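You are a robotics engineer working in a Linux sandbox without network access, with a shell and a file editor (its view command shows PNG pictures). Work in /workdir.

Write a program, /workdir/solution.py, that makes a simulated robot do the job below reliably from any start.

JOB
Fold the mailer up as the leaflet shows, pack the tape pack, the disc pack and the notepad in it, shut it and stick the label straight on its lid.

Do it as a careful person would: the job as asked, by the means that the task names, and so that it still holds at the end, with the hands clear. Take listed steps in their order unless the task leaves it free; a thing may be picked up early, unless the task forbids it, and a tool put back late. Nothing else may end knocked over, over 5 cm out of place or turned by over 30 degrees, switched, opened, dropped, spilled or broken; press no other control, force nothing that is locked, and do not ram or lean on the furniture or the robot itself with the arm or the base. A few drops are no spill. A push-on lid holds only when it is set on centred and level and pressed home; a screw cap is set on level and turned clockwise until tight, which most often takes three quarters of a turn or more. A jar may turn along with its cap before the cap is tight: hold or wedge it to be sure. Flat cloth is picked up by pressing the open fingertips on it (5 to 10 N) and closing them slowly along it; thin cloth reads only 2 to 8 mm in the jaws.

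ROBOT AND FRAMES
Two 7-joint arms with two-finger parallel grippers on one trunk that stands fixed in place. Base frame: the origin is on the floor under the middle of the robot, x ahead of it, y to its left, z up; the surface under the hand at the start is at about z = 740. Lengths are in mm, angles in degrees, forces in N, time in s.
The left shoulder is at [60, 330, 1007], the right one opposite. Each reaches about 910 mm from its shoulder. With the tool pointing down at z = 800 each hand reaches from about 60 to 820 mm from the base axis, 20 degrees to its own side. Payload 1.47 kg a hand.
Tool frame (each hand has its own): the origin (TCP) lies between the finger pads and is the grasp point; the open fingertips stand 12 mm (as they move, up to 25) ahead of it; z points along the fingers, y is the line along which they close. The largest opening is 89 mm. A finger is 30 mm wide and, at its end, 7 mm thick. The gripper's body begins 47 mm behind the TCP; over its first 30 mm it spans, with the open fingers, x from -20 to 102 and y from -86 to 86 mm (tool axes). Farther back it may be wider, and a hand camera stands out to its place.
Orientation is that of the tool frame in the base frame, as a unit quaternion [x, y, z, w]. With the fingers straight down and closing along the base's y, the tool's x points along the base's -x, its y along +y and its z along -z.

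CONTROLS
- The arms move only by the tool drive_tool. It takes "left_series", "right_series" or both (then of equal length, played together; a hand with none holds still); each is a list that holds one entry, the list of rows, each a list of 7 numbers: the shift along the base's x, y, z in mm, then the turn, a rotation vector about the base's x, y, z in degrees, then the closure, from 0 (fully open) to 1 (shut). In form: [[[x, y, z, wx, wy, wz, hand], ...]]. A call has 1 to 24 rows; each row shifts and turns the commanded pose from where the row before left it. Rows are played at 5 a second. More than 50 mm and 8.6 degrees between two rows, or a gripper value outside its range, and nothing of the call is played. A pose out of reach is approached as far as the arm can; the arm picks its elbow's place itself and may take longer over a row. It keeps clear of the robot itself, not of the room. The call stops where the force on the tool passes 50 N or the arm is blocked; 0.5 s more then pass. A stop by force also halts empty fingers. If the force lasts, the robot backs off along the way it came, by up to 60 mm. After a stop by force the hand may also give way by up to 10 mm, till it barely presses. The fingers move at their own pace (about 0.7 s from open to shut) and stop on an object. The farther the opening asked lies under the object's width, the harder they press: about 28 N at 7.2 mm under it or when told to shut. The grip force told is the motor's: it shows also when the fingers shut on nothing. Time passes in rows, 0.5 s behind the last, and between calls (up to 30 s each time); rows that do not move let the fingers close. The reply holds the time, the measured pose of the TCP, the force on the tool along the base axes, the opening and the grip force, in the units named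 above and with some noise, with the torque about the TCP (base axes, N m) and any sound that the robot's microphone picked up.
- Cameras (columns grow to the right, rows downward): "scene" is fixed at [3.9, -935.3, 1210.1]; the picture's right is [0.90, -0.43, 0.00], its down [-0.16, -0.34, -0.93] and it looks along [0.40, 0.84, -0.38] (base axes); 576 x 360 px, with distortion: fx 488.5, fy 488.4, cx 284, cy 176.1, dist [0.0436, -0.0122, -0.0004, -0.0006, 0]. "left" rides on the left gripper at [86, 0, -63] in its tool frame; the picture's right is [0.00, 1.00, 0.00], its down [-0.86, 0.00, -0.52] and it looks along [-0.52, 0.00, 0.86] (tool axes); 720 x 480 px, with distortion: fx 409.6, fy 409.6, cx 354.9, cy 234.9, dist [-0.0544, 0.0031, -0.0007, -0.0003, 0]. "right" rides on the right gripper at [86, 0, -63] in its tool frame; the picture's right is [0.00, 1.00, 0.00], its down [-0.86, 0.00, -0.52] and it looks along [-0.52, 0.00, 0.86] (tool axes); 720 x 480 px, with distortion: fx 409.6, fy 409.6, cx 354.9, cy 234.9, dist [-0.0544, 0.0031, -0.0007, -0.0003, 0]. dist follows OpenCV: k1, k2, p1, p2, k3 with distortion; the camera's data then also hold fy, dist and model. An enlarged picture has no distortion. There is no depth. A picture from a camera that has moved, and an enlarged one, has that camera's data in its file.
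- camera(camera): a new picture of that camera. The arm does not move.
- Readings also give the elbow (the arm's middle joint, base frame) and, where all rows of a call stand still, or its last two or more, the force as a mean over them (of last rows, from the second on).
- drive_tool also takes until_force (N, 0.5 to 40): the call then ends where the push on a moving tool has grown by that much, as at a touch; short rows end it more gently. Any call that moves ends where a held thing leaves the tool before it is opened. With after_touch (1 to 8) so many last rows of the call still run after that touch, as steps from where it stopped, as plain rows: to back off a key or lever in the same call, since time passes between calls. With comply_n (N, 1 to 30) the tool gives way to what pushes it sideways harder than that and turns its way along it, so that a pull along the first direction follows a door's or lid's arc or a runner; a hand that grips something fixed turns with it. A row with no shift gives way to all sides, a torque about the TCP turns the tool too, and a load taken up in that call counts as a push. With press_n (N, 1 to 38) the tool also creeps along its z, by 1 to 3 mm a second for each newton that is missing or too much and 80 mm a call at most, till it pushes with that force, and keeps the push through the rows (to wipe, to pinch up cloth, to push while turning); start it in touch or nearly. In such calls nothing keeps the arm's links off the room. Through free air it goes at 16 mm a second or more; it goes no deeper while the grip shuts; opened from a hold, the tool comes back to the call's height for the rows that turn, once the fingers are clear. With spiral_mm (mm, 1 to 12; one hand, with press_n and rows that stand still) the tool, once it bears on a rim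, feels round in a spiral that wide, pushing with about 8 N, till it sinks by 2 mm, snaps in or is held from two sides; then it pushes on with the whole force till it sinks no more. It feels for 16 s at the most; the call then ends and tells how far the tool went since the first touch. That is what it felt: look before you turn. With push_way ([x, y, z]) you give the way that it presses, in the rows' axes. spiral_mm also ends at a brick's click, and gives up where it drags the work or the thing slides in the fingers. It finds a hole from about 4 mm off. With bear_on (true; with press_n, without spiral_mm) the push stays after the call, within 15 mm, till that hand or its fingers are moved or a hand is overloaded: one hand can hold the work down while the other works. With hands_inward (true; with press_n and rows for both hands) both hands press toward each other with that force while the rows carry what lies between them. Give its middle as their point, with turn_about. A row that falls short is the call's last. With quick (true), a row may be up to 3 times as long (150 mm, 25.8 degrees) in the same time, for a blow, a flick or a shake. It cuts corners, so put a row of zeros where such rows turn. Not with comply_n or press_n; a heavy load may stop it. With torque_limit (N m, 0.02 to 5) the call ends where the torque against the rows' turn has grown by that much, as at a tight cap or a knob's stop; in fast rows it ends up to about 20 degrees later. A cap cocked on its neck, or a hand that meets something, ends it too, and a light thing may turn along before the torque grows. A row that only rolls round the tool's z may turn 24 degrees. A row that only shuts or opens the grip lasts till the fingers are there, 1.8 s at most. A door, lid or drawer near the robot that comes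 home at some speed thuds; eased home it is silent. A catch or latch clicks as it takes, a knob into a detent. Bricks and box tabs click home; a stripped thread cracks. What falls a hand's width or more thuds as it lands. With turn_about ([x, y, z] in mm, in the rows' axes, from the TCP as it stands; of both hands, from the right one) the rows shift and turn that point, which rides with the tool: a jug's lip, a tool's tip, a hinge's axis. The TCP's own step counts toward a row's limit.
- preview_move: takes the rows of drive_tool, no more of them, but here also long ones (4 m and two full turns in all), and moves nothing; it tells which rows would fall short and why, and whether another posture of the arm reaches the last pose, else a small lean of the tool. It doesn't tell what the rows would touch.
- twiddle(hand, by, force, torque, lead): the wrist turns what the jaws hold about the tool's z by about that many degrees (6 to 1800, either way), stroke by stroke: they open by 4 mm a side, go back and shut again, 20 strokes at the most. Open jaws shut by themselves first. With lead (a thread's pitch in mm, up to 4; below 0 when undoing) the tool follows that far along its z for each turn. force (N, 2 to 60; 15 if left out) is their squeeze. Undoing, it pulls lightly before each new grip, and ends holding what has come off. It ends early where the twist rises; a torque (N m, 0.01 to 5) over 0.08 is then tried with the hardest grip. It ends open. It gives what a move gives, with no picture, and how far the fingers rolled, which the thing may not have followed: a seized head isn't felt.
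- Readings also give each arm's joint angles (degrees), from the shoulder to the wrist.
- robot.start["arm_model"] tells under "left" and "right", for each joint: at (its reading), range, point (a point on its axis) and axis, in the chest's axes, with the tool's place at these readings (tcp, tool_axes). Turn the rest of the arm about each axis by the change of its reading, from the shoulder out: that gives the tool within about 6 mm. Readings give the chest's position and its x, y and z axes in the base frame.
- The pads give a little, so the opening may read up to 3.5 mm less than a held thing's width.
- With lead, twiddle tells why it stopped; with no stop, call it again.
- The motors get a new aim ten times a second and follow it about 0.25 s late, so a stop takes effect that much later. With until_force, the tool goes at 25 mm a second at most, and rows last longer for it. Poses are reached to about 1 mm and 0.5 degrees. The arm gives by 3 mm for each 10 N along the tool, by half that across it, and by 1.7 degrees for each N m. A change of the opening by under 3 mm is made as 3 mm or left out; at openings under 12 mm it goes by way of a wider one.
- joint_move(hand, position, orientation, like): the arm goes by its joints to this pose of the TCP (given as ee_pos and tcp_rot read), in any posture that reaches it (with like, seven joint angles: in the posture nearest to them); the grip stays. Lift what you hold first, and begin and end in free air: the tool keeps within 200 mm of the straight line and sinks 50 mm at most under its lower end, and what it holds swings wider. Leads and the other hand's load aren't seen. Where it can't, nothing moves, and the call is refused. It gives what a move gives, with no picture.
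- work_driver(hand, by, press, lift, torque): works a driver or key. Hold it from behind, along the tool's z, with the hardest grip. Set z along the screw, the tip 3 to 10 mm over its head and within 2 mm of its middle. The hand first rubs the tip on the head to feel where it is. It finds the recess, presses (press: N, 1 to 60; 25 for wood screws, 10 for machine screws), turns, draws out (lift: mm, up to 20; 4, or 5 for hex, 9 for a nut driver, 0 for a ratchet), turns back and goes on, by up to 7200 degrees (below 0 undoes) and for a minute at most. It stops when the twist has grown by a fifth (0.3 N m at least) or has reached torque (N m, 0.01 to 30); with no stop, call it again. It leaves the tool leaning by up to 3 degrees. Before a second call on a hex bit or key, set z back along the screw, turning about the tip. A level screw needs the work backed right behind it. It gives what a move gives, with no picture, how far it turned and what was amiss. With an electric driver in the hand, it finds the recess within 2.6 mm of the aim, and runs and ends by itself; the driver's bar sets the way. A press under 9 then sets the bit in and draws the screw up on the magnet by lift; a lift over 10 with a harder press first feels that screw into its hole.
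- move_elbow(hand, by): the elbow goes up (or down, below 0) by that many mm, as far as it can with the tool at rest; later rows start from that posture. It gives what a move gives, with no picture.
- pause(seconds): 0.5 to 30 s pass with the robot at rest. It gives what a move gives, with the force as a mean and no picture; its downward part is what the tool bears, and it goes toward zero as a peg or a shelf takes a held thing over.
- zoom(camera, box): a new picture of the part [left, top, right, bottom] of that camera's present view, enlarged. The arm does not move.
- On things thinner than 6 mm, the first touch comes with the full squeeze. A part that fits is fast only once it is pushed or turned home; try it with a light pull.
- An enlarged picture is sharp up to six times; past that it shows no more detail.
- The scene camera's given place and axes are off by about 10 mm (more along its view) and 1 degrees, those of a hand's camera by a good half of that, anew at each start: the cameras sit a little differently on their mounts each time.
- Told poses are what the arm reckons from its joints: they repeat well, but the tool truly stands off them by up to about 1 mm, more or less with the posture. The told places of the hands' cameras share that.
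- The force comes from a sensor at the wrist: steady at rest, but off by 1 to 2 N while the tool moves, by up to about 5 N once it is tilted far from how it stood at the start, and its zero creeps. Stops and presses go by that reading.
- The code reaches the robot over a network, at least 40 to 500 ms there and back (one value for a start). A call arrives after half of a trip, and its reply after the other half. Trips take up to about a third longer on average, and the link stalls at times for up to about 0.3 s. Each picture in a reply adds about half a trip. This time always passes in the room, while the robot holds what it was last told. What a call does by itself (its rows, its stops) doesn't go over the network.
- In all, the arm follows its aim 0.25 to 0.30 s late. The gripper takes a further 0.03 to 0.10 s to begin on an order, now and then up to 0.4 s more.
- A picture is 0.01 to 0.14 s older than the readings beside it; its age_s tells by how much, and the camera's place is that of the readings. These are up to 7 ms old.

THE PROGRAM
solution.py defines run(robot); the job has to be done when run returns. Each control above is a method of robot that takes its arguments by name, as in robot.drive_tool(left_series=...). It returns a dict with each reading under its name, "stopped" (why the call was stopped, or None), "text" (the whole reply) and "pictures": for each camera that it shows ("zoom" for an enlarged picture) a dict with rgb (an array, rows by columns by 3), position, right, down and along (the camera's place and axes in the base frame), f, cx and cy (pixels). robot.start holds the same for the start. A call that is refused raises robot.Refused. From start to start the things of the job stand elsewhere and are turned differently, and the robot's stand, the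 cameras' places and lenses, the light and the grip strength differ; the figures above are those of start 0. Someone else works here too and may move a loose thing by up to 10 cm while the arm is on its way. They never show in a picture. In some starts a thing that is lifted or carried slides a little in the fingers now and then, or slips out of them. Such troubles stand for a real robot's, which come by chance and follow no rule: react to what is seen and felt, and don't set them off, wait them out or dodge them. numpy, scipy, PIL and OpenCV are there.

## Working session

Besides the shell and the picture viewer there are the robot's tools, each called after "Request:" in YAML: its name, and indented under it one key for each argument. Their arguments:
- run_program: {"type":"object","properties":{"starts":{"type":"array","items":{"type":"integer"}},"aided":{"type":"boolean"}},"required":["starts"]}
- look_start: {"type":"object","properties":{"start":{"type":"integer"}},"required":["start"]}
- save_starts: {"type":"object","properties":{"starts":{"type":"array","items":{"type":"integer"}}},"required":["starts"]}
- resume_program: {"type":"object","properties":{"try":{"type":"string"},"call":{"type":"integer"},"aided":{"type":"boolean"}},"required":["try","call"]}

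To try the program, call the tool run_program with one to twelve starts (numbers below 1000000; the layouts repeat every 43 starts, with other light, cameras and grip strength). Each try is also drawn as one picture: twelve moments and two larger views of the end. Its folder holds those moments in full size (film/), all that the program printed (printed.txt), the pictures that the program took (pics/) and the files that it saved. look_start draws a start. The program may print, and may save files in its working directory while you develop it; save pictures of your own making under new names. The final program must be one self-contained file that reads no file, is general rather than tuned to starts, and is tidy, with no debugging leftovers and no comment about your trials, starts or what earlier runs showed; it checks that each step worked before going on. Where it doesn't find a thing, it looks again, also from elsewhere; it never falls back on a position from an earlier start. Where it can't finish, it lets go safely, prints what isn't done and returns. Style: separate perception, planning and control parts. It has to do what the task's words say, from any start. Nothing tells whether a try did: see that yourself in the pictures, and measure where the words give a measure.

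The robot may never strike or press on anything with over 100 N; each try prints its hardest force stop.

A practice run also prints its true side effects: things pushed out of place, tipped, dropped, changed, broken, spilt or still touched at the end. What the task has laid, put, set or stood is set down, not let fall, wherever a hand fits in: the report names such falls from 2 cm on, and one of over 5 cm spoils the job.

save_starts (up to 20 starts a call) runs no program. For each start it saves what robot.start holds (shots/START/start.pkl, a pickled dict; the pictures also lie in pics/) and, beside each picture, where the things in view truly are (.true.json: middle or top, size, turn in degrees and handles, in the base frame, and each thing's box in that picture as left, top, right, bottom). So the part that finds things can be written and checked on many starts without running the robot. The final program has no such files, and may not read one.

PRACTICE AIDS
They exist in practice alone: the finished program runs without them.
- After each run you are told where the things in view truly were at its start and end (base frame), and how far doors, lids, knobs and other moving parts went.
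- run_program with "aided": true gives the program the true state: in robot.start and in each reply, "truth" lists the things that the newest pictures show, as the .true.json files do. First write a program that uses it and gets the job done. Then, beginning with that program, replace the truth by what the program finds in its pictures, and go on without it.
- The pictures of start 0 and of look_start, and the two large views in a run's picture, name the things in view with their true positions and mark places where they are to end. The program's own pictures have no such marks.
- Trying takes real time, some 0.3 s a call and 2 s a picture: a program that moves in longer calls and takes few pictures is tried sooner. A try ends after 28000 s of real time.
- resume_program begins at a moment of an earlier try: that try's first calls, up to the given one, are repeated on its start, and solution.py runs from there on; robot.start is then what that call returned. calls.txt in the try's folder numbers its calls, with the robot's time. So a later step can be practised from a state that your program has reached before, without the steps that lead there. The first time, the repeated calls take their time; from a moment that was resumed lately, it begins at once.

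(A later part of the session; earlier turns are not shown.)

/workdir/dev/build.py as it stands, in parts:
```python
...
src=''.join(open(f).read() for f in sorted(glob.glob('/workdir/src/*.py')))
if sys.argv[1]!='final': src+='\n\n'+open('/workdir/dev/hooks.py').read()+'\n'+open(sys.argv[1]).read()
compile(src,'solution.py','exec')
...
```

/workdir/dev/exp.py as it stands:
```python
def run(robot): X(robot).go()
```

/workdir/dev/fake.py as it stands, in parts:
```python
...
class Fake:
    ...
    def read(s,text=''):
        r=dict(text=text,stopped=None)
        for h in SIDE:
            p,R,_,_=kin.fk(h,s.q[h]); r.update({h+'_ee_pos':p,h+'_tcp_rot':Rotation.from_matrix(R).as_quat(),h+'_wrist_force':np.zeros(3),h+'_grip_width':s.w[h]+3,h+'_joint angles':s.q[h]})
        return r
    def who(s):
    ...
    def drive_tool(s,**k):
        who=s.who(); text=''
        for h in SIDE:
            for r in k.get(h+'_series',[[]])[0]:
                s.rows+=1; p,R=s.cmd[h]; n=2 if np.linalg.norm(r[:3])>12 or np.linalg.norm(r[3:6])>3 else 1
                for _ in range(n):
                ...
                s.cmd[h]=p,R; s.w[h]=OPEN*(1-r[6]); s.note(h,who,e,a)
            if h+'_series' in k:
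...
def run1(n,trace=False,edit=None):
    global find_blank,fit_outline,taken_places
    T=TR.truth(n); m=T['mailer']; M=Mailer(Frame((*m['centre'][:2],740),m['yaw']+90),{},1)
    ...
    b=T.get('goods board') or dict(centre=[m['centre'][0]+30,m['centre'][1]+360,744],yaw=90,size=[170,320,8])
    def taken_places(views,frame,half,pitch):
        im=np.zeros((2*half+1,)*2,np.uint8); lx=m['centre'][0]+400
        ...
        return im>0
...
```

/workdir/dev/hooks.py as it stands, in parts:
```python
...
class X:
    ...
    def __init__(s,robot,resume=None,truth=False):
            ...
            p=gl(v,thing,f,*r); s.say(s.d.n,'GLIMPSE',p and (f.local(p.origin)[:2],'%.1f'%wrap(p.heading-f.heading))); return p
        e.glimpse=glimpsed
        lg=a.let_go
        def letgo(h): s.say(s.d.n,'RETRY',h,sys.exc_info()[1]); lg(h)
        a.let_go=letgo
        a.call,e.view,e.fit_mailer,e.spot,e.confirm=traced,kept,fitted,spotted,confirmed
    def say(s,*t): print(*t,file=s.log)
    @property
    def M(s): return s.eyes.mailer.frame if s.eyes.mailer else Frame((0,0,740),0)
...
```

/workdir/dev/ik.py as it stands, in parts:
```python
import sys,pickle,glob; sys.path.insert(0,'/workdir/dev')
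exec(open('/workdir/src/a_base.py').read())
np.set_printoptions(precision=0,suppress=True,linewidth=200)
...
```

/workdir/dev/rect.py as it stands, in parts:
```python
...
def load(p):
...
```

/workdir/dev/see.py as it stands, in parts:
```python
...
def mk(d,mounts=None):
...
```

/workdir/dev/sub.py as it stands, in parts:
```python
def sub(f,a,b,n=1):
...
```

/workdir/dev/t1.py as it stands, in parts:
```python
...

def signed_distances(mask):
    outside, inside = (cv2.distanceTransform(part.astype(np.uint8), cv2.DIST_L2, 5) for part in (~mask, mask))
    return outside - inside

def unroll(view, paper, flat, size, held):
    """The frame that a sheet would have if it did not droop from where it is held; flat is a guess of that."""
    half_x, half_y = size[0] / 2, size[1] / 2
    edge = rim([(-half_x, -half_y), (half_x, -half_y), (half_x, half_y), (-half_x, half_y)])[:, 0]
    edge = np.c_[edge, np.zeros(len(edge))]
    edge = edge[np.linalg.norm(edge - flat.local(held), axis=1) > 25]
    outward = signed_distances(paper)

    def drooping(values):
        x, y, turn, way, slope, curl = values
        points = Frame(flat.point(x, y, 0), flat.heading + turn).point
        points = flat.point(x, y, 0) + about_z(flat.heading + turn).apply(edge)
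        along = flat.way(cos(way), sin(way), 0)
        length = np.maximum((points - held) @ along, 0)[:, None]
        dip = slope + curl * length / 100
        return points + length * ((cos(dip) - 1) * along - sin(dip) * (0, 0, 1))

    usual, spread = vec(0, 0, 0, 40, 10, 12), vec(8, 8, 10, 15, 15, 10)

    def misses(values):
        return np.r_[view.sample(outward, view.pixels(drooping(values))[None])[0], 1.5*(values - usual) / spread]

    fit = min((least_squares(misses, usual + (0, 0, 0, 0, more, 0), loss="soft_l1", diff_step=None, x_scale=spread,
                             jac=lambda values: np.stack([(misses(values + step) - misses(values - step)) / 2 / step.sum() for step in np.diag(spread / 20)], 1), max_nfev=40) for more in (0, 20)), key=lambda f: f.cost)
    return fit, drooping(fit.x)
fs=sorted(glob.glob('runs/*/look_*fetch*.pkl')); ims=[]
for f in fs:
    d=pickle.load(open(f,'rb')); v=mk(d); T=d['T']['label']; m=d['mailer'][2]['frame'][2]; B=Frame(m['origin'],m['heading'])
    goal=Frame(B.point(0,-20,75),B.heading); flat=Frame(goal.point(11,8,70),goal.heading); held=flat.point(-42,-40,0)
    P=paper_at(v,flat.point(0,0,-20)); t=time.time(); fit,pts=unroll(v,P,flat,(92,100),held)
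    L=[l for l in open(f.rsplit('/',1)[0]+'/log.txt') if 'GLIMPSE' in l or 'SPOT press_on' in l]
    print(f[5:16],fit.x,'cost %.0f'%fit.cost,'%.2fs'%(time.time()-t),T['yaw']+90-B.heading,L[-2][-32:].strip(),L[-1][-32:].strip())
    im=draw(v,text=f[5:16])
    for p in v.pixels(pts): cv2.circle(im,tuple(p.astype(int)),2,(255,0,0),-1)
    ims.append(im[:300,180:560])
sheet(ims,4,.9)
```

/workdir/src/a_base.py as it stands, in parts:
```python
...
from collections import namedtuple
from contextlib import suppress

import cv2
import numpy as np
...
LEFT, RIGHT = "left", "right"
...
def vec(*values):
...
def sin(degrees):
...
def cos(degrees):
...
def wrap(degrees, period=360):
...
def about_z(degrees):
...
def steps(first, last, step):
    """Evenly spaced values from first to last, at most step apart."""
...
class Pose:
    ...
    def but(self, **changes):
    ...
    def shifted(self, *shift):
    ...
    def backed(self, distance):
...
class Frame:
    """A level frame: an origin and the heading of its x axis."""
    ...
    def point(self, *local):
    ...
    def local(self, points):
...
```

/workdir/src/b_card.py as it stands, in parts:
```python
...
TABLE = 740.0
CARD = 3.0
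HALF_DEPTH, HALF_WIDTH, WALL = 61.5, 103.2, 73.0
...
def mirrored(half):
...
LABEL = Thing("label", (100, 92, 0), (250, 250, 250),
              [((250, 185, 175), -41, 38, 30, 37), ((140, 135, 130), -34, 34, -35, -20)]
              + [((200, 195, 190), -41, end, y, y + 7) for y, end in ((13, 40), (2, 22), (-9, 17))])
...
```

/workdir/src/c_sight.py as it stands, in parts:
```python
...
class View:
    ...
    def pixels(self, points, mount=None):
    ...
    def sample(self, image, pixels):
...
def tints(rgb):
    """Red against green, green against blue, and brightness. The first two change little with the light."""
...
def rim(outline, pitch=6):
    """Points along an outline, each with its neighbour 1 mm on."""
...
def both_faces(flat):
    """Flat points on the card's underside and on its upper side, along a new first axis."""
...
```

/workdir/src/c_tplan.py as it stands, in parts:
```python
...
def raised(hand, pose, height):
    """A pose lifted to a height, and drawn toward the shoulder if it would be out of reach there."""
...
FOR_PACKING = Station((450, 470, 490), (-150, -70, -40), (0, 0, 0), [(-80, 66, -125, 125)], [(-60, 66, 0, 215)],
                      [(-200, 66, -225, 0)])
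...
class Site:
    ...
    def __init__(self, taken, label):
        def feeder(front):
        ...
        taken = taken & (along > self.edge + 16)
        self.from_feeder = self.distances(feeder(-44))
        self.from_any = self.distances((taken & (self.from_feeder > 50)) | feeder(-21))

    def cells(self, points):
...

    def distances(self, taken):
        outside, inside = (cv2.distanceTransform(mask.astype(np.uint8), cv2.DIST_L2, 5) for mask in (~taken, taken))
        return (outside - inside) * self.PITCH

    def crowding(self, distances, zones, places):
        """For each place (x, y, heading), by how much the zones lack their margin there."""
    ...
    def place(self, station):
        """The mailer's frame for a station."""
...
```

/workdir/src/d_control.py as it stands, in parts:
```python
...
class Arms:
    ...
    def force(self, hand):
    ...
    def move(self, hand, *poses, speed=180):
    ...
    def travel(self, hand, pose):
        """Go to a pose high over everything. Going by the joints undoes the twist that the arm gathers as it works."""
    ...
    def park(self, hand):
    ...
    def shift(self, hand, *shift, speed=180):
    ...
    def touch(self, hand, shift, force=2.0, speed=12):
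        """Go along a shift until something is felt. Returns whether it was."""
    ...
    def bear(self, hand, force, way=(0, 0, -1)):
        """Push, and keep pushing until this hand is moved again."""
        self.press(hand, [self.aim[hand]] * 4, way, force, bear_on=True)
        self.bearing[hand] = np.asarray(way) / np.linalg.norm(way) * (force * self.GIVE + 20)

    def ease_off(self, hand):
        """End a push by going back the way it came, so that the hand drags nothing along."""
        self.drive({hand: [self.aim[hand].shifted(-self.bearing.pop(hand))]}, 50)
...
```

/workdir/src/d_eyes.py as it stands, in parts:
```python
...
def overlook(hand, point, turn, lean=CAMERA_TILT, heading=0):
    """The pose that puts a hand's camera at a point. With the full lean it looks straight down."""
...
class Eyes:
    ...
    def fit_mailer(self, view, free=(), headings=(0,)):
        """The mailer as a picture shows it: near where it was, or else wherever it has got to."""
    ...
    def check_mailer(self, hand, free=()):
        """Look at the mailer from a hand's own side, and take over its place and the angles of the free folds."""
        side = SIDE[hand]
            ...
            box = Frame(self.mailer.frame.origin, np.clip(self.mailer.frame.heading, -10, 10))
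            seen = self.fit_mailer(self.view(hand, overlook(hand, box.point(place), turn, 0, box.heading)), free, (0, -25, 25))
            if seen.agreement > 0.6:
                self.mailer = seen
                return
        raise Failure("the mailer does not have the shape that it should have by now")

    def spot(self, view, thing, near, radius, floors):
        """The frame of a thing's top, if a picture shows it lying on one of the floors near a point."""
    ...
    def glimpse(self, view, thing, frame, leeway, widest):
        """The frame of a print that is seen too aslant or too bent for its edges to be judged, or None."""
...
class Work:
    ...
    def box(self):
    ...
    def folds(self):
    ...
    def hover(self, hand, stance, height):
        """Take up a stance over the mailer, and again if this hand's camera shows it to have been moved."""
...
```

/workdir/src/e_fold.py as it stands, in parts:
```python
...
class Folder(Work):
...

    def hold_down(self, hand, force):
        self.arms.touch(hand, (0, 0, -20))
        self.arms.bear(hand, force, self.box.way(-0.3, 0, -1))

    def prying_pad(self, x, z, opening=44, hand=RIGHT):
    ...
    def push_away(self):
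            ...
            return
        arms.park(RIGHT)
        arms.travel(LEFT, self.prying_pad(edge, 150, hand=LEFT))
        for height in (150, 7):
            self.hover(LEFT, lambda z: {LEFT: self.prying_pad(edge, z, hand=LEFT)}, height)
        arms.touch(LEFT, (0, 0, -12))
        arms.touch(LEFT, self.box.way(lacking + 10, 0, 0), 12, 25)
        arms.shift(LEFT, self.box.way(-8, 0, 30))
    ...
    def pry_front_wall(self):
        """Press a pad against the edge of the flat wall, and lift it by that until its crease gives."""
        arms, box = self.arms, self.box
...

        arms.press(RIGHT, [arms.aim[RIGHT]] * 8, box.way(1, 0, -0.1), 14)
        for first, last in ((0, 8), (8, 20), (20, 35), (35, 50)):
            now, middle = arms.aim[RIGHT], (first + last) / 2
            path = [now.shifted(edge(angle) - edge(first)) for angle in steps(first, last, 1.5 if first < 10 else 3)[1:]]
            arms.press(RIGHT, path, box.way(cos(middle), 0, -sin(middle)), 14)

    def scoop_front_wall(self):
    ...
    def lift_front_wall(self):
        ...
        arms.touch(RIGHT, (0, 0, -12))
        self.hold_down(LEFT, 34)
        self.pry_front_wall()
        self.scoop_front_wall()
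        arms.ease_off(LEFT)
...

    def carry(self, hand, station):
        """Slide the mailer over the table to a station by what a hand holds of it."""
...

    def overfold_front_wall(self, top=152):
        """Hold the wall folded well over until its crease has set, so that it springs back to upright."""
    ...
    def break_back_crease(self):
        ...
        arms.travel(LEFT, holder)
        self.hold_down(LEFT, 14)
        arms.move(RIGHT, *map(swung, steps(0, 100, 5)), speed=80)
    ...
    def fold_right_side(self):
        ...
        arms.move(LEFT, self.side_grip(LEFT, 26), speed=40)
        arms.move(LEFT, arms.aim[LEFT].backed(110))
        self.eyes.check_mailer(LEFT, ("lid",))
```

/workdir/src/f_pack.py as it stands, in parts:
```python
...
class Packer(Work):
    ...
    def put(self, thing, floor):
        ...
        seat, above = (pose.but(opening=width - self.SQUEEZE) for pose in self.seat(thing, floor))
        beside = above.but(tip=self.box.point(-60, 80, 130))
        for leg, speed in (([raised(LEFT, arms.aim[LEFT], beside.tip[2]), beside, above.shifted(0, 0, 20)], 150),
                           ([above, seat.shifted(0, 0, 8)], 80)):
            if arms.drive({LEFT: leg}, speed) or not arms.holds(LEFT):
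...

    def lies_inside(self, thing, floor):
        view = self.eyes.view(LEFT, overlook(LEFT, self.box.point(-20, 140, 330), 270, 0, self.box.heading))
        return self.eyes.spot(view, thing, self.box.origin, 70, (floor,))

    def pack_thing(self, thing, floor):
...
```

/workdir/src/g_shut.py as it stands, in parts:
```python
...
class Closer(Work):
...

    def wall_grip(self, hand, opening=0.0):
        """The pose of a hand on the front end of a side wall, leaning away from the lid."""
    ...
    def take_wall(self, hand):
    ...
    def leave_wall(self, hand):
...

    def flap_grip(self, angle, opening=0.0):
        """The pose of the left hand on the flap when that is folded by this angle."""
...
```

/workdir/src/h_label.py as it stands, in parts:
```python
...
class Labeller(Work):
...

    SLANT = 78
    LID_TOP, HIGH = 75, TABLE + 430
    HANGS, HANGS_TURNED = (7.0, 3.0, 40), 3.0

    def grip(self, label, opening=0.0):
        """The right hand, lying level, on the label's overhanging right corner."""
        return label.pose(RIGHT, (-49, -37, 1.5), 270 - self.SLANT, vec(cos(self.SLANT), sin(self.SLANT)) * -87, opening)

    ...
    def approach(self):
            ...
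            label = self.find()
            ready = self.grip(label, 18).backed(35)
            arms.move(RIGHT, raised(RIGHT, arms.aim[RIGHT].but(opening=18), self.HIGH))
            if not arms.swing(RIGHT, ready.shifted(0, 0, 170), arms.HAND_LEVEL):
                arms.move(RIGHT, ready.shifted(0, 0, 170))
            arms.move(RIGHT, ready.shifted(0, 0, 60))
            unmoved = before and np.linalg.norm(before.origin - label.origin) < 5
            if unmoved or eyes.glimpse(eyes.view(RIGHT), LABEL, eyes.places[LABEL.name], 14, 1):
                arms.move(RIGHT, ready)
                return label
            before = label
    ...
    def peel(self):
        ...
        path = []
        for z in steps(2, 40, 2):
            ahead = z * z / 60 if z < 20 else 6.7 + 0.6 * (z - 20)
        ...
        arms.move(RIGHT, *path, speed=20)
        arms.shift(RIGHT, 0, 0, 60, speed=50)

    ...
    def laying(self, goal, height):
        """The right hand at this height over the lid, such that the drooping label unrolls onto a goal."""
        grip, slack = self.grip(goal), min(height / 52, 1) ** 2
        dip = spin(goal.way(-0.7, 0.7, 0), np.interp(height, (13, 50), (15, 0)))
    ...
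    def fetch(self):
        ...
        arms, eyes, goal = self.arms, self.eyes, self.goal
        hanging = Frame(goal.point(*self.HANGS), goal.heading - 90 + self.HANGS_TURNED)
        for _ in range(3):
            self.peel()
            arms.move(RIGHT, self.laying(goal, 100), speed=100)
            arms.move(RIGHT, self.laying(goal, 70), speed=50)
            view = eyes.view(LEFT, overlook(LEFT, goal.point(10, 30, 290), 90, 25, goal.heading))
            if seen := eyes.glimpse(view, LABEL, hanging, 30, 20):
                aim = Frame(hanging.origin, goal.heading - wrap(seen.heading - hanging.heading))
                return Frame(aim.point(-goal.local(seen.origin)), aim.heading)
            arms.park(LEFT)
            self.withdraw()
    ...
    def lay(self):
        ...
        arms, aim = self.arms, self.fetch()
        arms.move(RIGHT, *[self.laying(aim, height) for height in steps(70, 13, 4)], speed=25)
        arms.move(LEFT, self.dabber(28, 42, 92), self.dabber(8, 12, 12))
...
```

View /workdir/v/m.png

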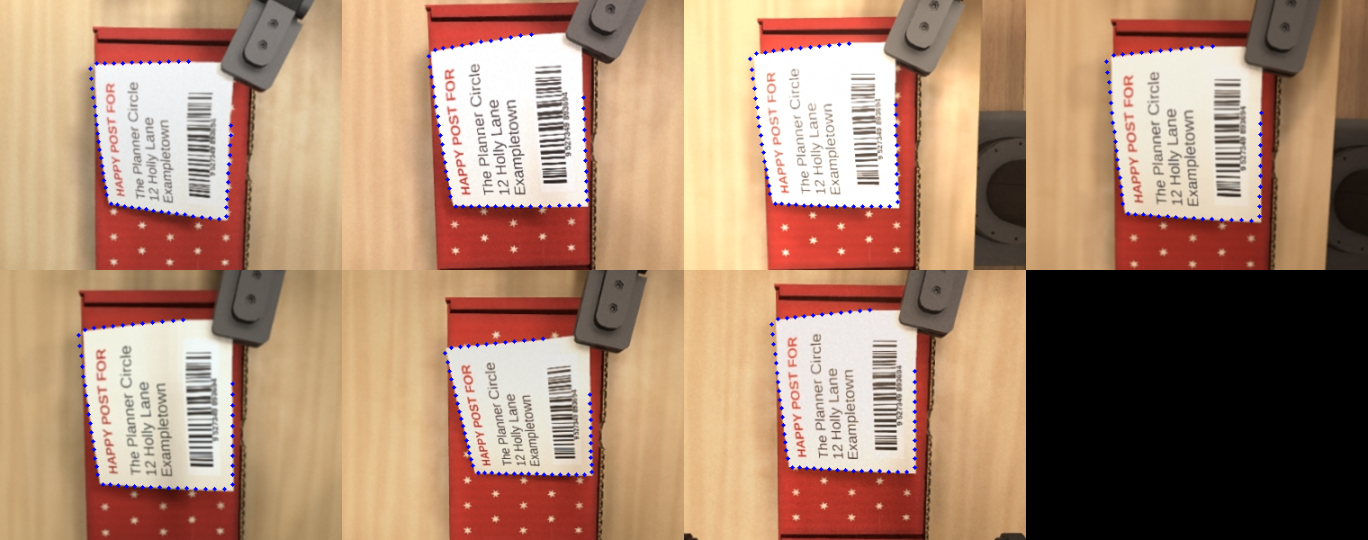

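```bash
cd /workdir; cp -r src v/src_061; python3 - <<'E'
exec(open('dev/sub.py').read())
# 1 push_away
sub('src/e_fold.py','''        arms.park(RIGHT)
        arms.travel(LEFT, self.prying_pad(edge, 150, hand=LEFT))
        for height in (150, 7):
            self.hover(LEFT, lambda z: {LEFT: self.prying_pad(edge, z, hand=LEFT)}, height)
        arms.touch(LEFT, (0, 0, -12))
        arms.touch''','''        pad = partial(self.prying_pad, hand=LEFT)
        arms.park(RIGHT)
        arms.travel(LEFT, pad(edge, 150))
        self.hover(LEFT, lambda height: {LEFT: pad(edge, height)}, 150)
        arms.move(LEFT, pad(-50, 12))
        arms.touch(LEFT, (0, 0, -16))
        table = arms.aim[LEFT].tip[2] - pad(-50, CARD).tip[2]
        arms.move(LEFT, pad(-50, 20), pad(edge, 20), pad(edge, table + 0.7), speed=90)
        arms.touch''')
sub('src/a_base.py','from contextlib import suppress\n','from contextlib import suppress\nfrom functools import partial\n')
# 2 prying
sub('src/e_fold.py','''        self.arms.touch(hand, (0, 0, -20))
        self.arms.bear(hand, force, self.box.way(-0.3, 0, -1))''','''        """Press the card onto the table. The push is aimed aslant, since the arm gives sideways under it."""
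        self.arms.touch(LEFT, (0, 0, -20))
        self.arms.bear(LEFT, force, (-0.48, 0.28, -1))''')
sub('src/e_fold.py','def hold_down(self, hand, force)','def hold_down(self, force)')
sub('src/e_fold.py','self.hold_down(LEFT, 14)','self.hold_down(14)')
sub('src/e_fold.py','''        """Press a pad against the edge of the flat wall, and lift it by that until its crease gives."""''',
'''        """Press a pad against the flat wall's edge and lift it until its crease gives. Returns whether it stayed on."""''')
sub('src/e_fold.py','''box.way(1, 0, -0.1), 14)
        for first, last in ((0, 8), (8, 20), (20, 35), (35, 50)):
''','''box.way(1, 0, -0.1), 16)
        for first, last in ((0, 8), (8, 20), (20, 35), (35, 50)):
            if first > 10 and arms.force(RIGHT) @ edge(first) / WALL < 6:
                return False
''')
sub('src/e_fold.py','''-sin(middle)), 14)
''','''-sin(middle)), 16)
        return True
''')
sub('src/e_fold.py','''        self.hold_down(LEFT, 34)
        self.pry_front_wall()
''','''        seated = arms.aim[RIGHT]
        self.hold_down(31)
        for _ in range(4):
            if self.pry_front_wall():
                break
            arms.move(RIGHT, self.prying_pad(-115, 55), seated.shifted(0, 0, 40), seated, speed=70)
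''')
sub('src/d_control.py','np.asarray(way) / np.linalg.norm(way) * (force * self.GIVE + 20)','np.asarray(way) / np.linalg.norm(way) * force * self.GIVE - (0, 0, 20)')
sub('src/d_control.py','"""End a push by going back the way it came, so that the hand drags nothing along."""','"""End a push by going back the way it came and up, so that the hand drags nothing along."""')
# 3 packing; shared wall grip and carry
s=open('src/e_fold.py').read(); i=s.index('    def carry('); j=s.index('    def overfold_front_wall'); carry=s[i:j]; open('src/e_fold.py','w').write(s[:i]+s[j:])
s=open('src/g_shut.py').read(); i=s.index('    def wall_grip('); j=s.index('    def flap_grip'); wall=s[i:j]; open('src/g_shut.py','w').write(s[:i]+s[j:])
open('src/d_eyes.py','a').write('\n'+carry+wall+'''    def check_tray(self):
        """Look at the folded tray, and slide it back if it has been moved off its station. Returns the picture."""
        view = self.eyes.check_mailer(LEFT, ("lid",))
        if np.linalg.norm(self.box.origin - self.site.place(FOR_PACKING).origin) < 25 and abs(self.box.heading) < 7:
            return view
        self.take_wall(LEFT)
        self.carry(LEFT, FOR_PACKING)
        self.leave_wall(LEFT)
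        return self.eyes.check_mailer(LEFT, ("lid",))

''')
sub('src/d_eyes.py','''        """Look at the mailer from a hand's own side, and take over its place and the angles of the free folds."""''','''        """Look from a hand's own side, and take over the mailer's place and its free folds. Returns the picture."""''')
sub('src/d_eyes.py','''            seen = self.fit_mailer(self.view(hand, overlook(hand, box.point(place), turn, 0, box.heading)), free, (0, -25, 25))
            if seen.agreement > 0.6:
                self.mailer = seen
                return
''','''            view = self.view(hand, overlook(hand, box.point(place), turn, 0, box.heading))
            seen = self.fit_mailer(view, free, (0, -25, 25))
            if seen.agreement > 0.6:
                self.mailer = seen
                return view
''')
sub('src/e_fold.py','''        arms.move(LEFT, arms.aim[LEFT].backed(110))
        self.eyes.check_mailer(LEFT, ("lid",))''','''        arms.move(LEFT, arms.aim[LEFT].backed(110))
        self.check_tray()''')
sub('src/g_shut.py','''        self.eyes.check_mailer(LEFT, ("lid",))
        arms.travel(LEFT''','''        self.check_tray()
        arms.travel(LEFT''')
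sub('src/f_pack.py','''        beside = above.but(tip=self.box.point(-60, 80, 130))
        for leg, speed in (([raised(LEFT, arms.aim[LEFT], beside.tip[2]), beside, above.shifted(0, 0, 20)], 150),
''','''        outside, beside = (above.but(tip=self.box.point(x, y, 115)) for x, y in ((-60, 280), (-45, 100)))
        for leg, speed in (([raised(LEFT, arms.aim[LEFT], TABLE + 115), outside, beside, above.shifted(0, 0, 20)], 150),
''')
sub('src/f_pack.py','''    def lies_inside(self, thing, floor):
        view = self.eyes.view(LEFT, overlook(LEFT, self.box.point(-20, 140, 330), 270, 0, self.box.heading))
        return self.eyes.spot(view, thing, self.box.origin, 70, (floor,))
''','''    def lies_inside(self, thing, floor):
        view = self.check_tray()
        return self.eyes.spot(view, thing, self.box.origin, 70, (floor,))
''')
# 4 label
sub('src/c_sight.py','''def taken_places(''','''def signed_distances(mask):
    """For each pixel, how far outside a mask it lies. Inside, that is below zero."""
    outside, inside = (cv2.distanceTransform(part.astype(np.uint8), cv2.DIST_L2, 5) for part in (~mask, mask))
    return outside - inside


def paper_at(view, point):
    """The patch of white paper that a picture shows at a point, with its print filled in, or None."""
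    column, row = map(int, view.pixels(point))
    red, yellow, bright = tints(cv2.GaussianBlur(view.rgb, (0, 0), 1))
    near = np.s_[row - 25:row + 25, column - 25:column + 25]
    blank = bright[near] >= np.median(bright[near])
    own_red, own_yellow, own_bright = (np.median(tint[near][blank]) for tint in (red, yellow, bright))
    if own_red > 0.3:
        return None
    white = (red < 0.3) & (yellow < own_yellow + 0.12) & (bright > 0.68 * own_bright)
    white = cv2.morphologyEx(white.astype(np.uint8), cv2.MORPH_OPEN, np.ones((3, 3)))
    outlines = [outline for outline in cv2.findContours(white, cv2.RETR_EXTERNAL, cv2.CHAIN_APPROX_NONE)[0]
                if cv2.pointPolygonTest(outline, (column, row), False) > 0 and cv2.contourArea(outline) > 3000]
    return cv2.fillPoly(np.zeros_like(white), outlines, 1) > 0 if outlines else None


def find_drooping(view, flat, size, held):
    """Look for a sheet that droops from a held point. flat is a guess of the frame that it would have if it did not.

    Returns the better frame that fits its outline, or None if no sheet hangs there.
    """
    paper = paper_at(view, flat.point(0, 0, -20))
    if paper is None:
        return None
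    outside = signed_distances(paper)
    edge = both_faces(rim(mirrored([(-size[0] / 2, size[1] / 2), (size[0] / 2, size[1] / 2)]))[:, 0])[0]
    edge = edge[np.linalg.norm(edge - flat.local(held), axis=1) > 25]
    usual, spread = vec(0, 0, 0, 40, 10, 12), vec(8, 8, 10, 15, 15, 10)

    def misses(values):
        x, y, turn, way, slope, curl = values
        points = flat.point(x, y, 0) + about_z(flat.heading + turn).apply(edge)
        along = flat.way(cos(way), sin(way), 0)
        length = np.maximum((points - held) @ along, 0)[:, None]
        dip = slope + curl * length / 100
        points += length * ((cos(dip) - 1) * along - sin(dip) * (0, 0, 1))
        return np.r_[view.sample(outside, view.pixels(points)[None])[0], 1.5 * (values - usual) / spread]

    def slopes(values):
        return np.stack([(misses(values + step) - misses(values - step)) / 2 / step.sum()
                         for step in np.diag(spread / 20)], 1)

    fits = [least_squares(misses, usual + (0, 0, 0, 0, steeper, 0), slopes, loss="soft_l1", x_scale=spread, max_nfev=40)
            for steeper in (0, 20)]
    x, y, turn = min(fits, key=lambda fit: fit.cost).x[:3]
    return Frame(flat.point(x, y, 0), flat.heading + turn)


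def taken_places(''')
sub('src/c_tplan.py','''        self.from_feeder = self.distances(feeder(-44))
        self.from_any = self.distances((taken & (self.from_feeder > 50)) | feeder(-21))
''','''        self.from_feeder = signed_distances(feeder(-44)) * self.PITCH
        self.from_any = signed_distances((taken & (self.from_feeder > 50)) | feeder(-21)) * self.PITCH
''')
sub('src/c_tplan.py','''    def distances(self, taken):
        outside, inside = (cv2.distanceTransform(mask.astype(np.uint8), cv2.DIST_L2, 5) for mask in (~taken, taken))
        return (outside - inside) * self.PITCH

''','')
sub('src/h_label.py','''    SLANT = 78
    LID_TOP, HIGH = 75, TABLE + 430
    HANGS, HANGS_TURNED = (7.0, 3.0, 40), 3.0
''','''    LID_TOP, HIGH = 75, TABLE + 430
    slant = 78
''')
sub('src/h_label.py','self.SLANT','self.slant',0)
sub('src/h_label.py','''"""The right hand, lying level, on the label's overhanging right corner."""''','''"""The right hand, lying level and slanted against the label's x, on its overhanging right corner."""''')
sub('src/h_label.py','''            ready = self.grip(label, 18).backed(35)
''','''            self.slant = np.interp(wrap(label.heading), (10, 30), (78, 70))
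            ready = self.grip(label, 18).backed(25)
''')
sub('src/h_label.py','arms.move(RIGHT, ready.shifted(0, 0, 60))','arms.move(RIGHT, ready.shifted(label.way(20, 0, 70)))')
sub('src/h_label.py','''                arms.move(RIGHT, ready)
''','''                arms.move(RIGHT, ready.shifted(0, 0, 40), ready)
''')
sub('src/h_label.py','for z in steps(2, 40, 2):','for z in steps(2, 70, 2):')
sub('src/h_label.py','arms.shift(RIGHT, 0, 0, 60, speed=50)','arms.shift(RIGHT, 0, 0, 30, speed=50)')
sub('src/h_label.py','min(height / 52, 1) ** 2','(height / 52) ** 2')
sub('src/h_label.py','''        hanging = Frame(goal.point(*self.HANGS), goal.heading - 90 + self.HANGS_TURNED)
''','''        flat = Frame(goal.point(4, 8, 100), goal.heading)
''')
sub('src/h_label.py','''            arms.move(RIGHT, self.laying(goal, 100), speed=100)
            arms.move(RIGHT, self.laying(goal, 70), speed=50)
            view = eyes.view(LEFT, overlook(LEFT, goal.point(10, 30, 290), 90, 25, goal.heading))
            if seen := eyes.glimpse(view, LABEL, hanging, 30, 20):
                aim = Frame(hanging.origin, goal.heading - wrap(seen.heading - hanging.heading))
                return Frame(aim.point(-goal.local(seen.origin)), aim.heading)
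''','''            arms.move(RIGHT, self.grip(flat), speed=100)
            view = eyes.view(LEFT, overlook(LEFT, flat.point(0, 22, 220), 90, 25, goal.heading))
            if seen := find_drooping(view, flat, LABEL.size[1::-1], flat.point(-42, -40, 0)):
                aim = Frame(goal.origin, goal.heading - (seen.heading - flat.heading))
                return Frame(aim.point(-flat.local(seen.origin)), aim.heading)
''')
sub('src/h_label.py','''        arms.move(RIGHT, *[self.laying(aim, height) for height in steps(70, 13, 4)], speed=25)''','''        arms.move(RIGHT, self.laying(aim, 90), speed=50)
        arms.move(RIGHT, *[self.laying(aim, height) for height in steps(90, 13, 4)], speed=25)''')
# dev hooks
sub('dev/hooks.py','''        e.glimpse=glimpsed
''','''        e.glimpse=glimpsed
        global find_drooping
        fd=find_drooping
        def drooping(v,f,*r):
            p=fd(v,f,*r); s.say(s.d.n,'GLIMPSE droop',p and (f.local(p.origin)[:2],'%.1f'%wrap(p.heading-f.heading))); return p
        find_drooping=drooping
''')
sub('dev/fake.py','global find_blank,fit_outline,taken_places','global find_blank,fit_outline,taken_places,find_drooping\n    find_drooping=lambda v,f,*r:f')
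sub('dev/fake.py',"h+'_wrist_force':np.zeros(3)","h+'_wrist_force':np.array([-14.,0,0])*(sys._getframe(1).f_code.co_name=='drive_tool' and s.pry)")
sub('dev/fake.py',"who=s.who(); text=''","who=s.who(); text=''; s.pry=who.startswith('pry')")
E
tail -50 src/d_eyes.py; python3 dev/build.py dev/exp.py
python3 - <<'E'
exec(open('dev/see.py').read())
for f in sorted(glob.glob('runs/*/look_*fetch*.pkl')):
    d=pickle.load(open(f,'rb')); v=mk(d); m=d['mailer'][2]['frame'][2]; B=Frame(m['origin'],m['heading'])
    goal=Frame(B.point(0,-20,75),B.heading); flat=Frame(goal.point(11,8,70),goal.heading)
    s=find_drooping(v,flat,(92,100),flat.point(-42,-40,0)); print(f,s and (flat.local(s.origin),round(s.heading-flat.heading,1)))
E
OMP_NUM_THREADS=1 OPENBLAS_NUM_THREADS=1 python3 dev/fake.py
```

```text
    def hover(self, hand, stance, height):
        """Take up a stance over the mailer, and again if this hand's camera shows it to have been moved."""
        for _ in range(3):
            self.arms.move_both({mover: [pose] for mover, pose in stance(height).items()})
            seen = self.eyes.fit_mailer(self.eyes.view(hand), headings=(0, -25, 25))
            if seen.agreement < 0.6:
                raise Failure("the mailer is not where it was")
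            if np.linalg.norm(seen.frame.origin - self.box.origin) < 5:
                return
            self.eyes.mailer = seen
            self.arms.move_both({mover: [self.arms.aim[mover].shifted(0, 0, 20)] for mover in SIDE})
        raise Failure("the mailer does not stay in its place")

    def carry(self, hand, station):
        """Slide the mailer over the table to a station by what a hand holds of it."""
        path = [self.arms.aim[hand]]
        for goal in self.site.route(self.box, station):
            start, grip = self.box, path[-1]
            turn = goal.heading - start.heading
            path += [grip.turned(start.origin, about_z(turn * part)).shifted((goal.origin - start.origin) * part)
                     for part in np.linspace(0, 1, 2 + int(abs(turn) / 3))[1:]]
            self.eyes.mailer.frame = goal
        self.arms.move(hand, *path[1:], speed=70)

    def wall_grip(self, hand, opening=0.0):
        """The pose of a hand on the front end of a side wall, leaning away from the lid."""
        return self.box.pose(hand, (-28, SIDE[hand] * 100, 48), 0, (-22, 0), opening)

    def take_wall(self, hand):
        ready = self.wall_grip(hand, 40)
        self.arms.travel(hand, ready.backed(110))
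        self.arms.move(hand, ready.backed(50))
        self.arms.move(hand, ready, self.wall_grip(hand), self.wall_grip(hand), speed=80)
        self.must_hold(hand, "side wall")

    def leave_wall(self, hand):
        self.arms.move(hand, self.wall_grip(hand, 34), speed=40)
        self.arms.move(hand, self.arms.aim[hand].backed(110))

    def check_tray(self):
        """Look at the folded tray, and slide it back if it has been moved off its station. Returns the picture."""
        view = self.eyes.check_mailer(LEFT, ("lid",))
        if np.linalg.norm(self.box.origin - self.site.place(FOR_PACKING).origin) < 25 and abs(self.box.heading) < 7:
            return view
        self.take_wall(LEFT)
        self.carry(LEFT, FOR_PACKING)
        self.leave_wall(LEFT)
        return self.eyes.check_mailer(LEFT, ("lid",))

runs/058_start44/look_378_fetch.pkl (array([4.2, 1.3, 0. ]), -0.3)
runs/059_start63/look_341_fetch.pkl (array([-0.6,  4.5,  0. ]), 3.8)
runs/059_start65/look_348_fetch.pkl (array([ 2.2, -1.1,  0. ]), 1.4)
runs/061_start4/look_349_fetch.pkl (array([-0.4,  0. ,  0. ]), 1.7)
runs/061_start72/look_394_fetch.pkl (array([-2.3,  1.9,  0. ]), 1.9)
runs/061_start73/look_406_fetch.pkl (array([-2.6, 10.4,  0. ]), 5.3)
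runs/061_start79/look_357_fetch.pkl (array([0.4, 0.3, 0. ]), 1.7)
approach R elbow 3 30:14 3:6 10:6
fetch R j3 1 30:0
fold_ear L j4 1 21:0
lay R j3 5 22:28 1:23 4:20 30:17 3:11
lift_front_wal L lim4 1 22:6
lift_front_wal L miss 1 22:508
lift_front_wal* L sweep 1 22:132
overfold_back_ L j4 8 40:4 39:2 12:2 16:1 36:1 11:0 32:0
overfold_back_ L lim5 1 16:4
peel R elbow 3 30:7 3:1 10:1
pick L j4 3 0:2 2:0 9:0
push_away* L sweep 2 29:136 3:131
raise_side L lim7 3 40:6 32:1 12:0
take_stock* L j3 1 4:13
take_stock* L sink 1 4:133
take_stock* L sweep 1 4:147
take_wall* L sink 1 16:26
withdraw R j3 6 22:36 4:30 1:29 30:26 3:21 10:3
withdraw* R j3 5 22:20 4:14 1:14 30:11 3:7
withdraw* R sink 2 30:32 22:27
```

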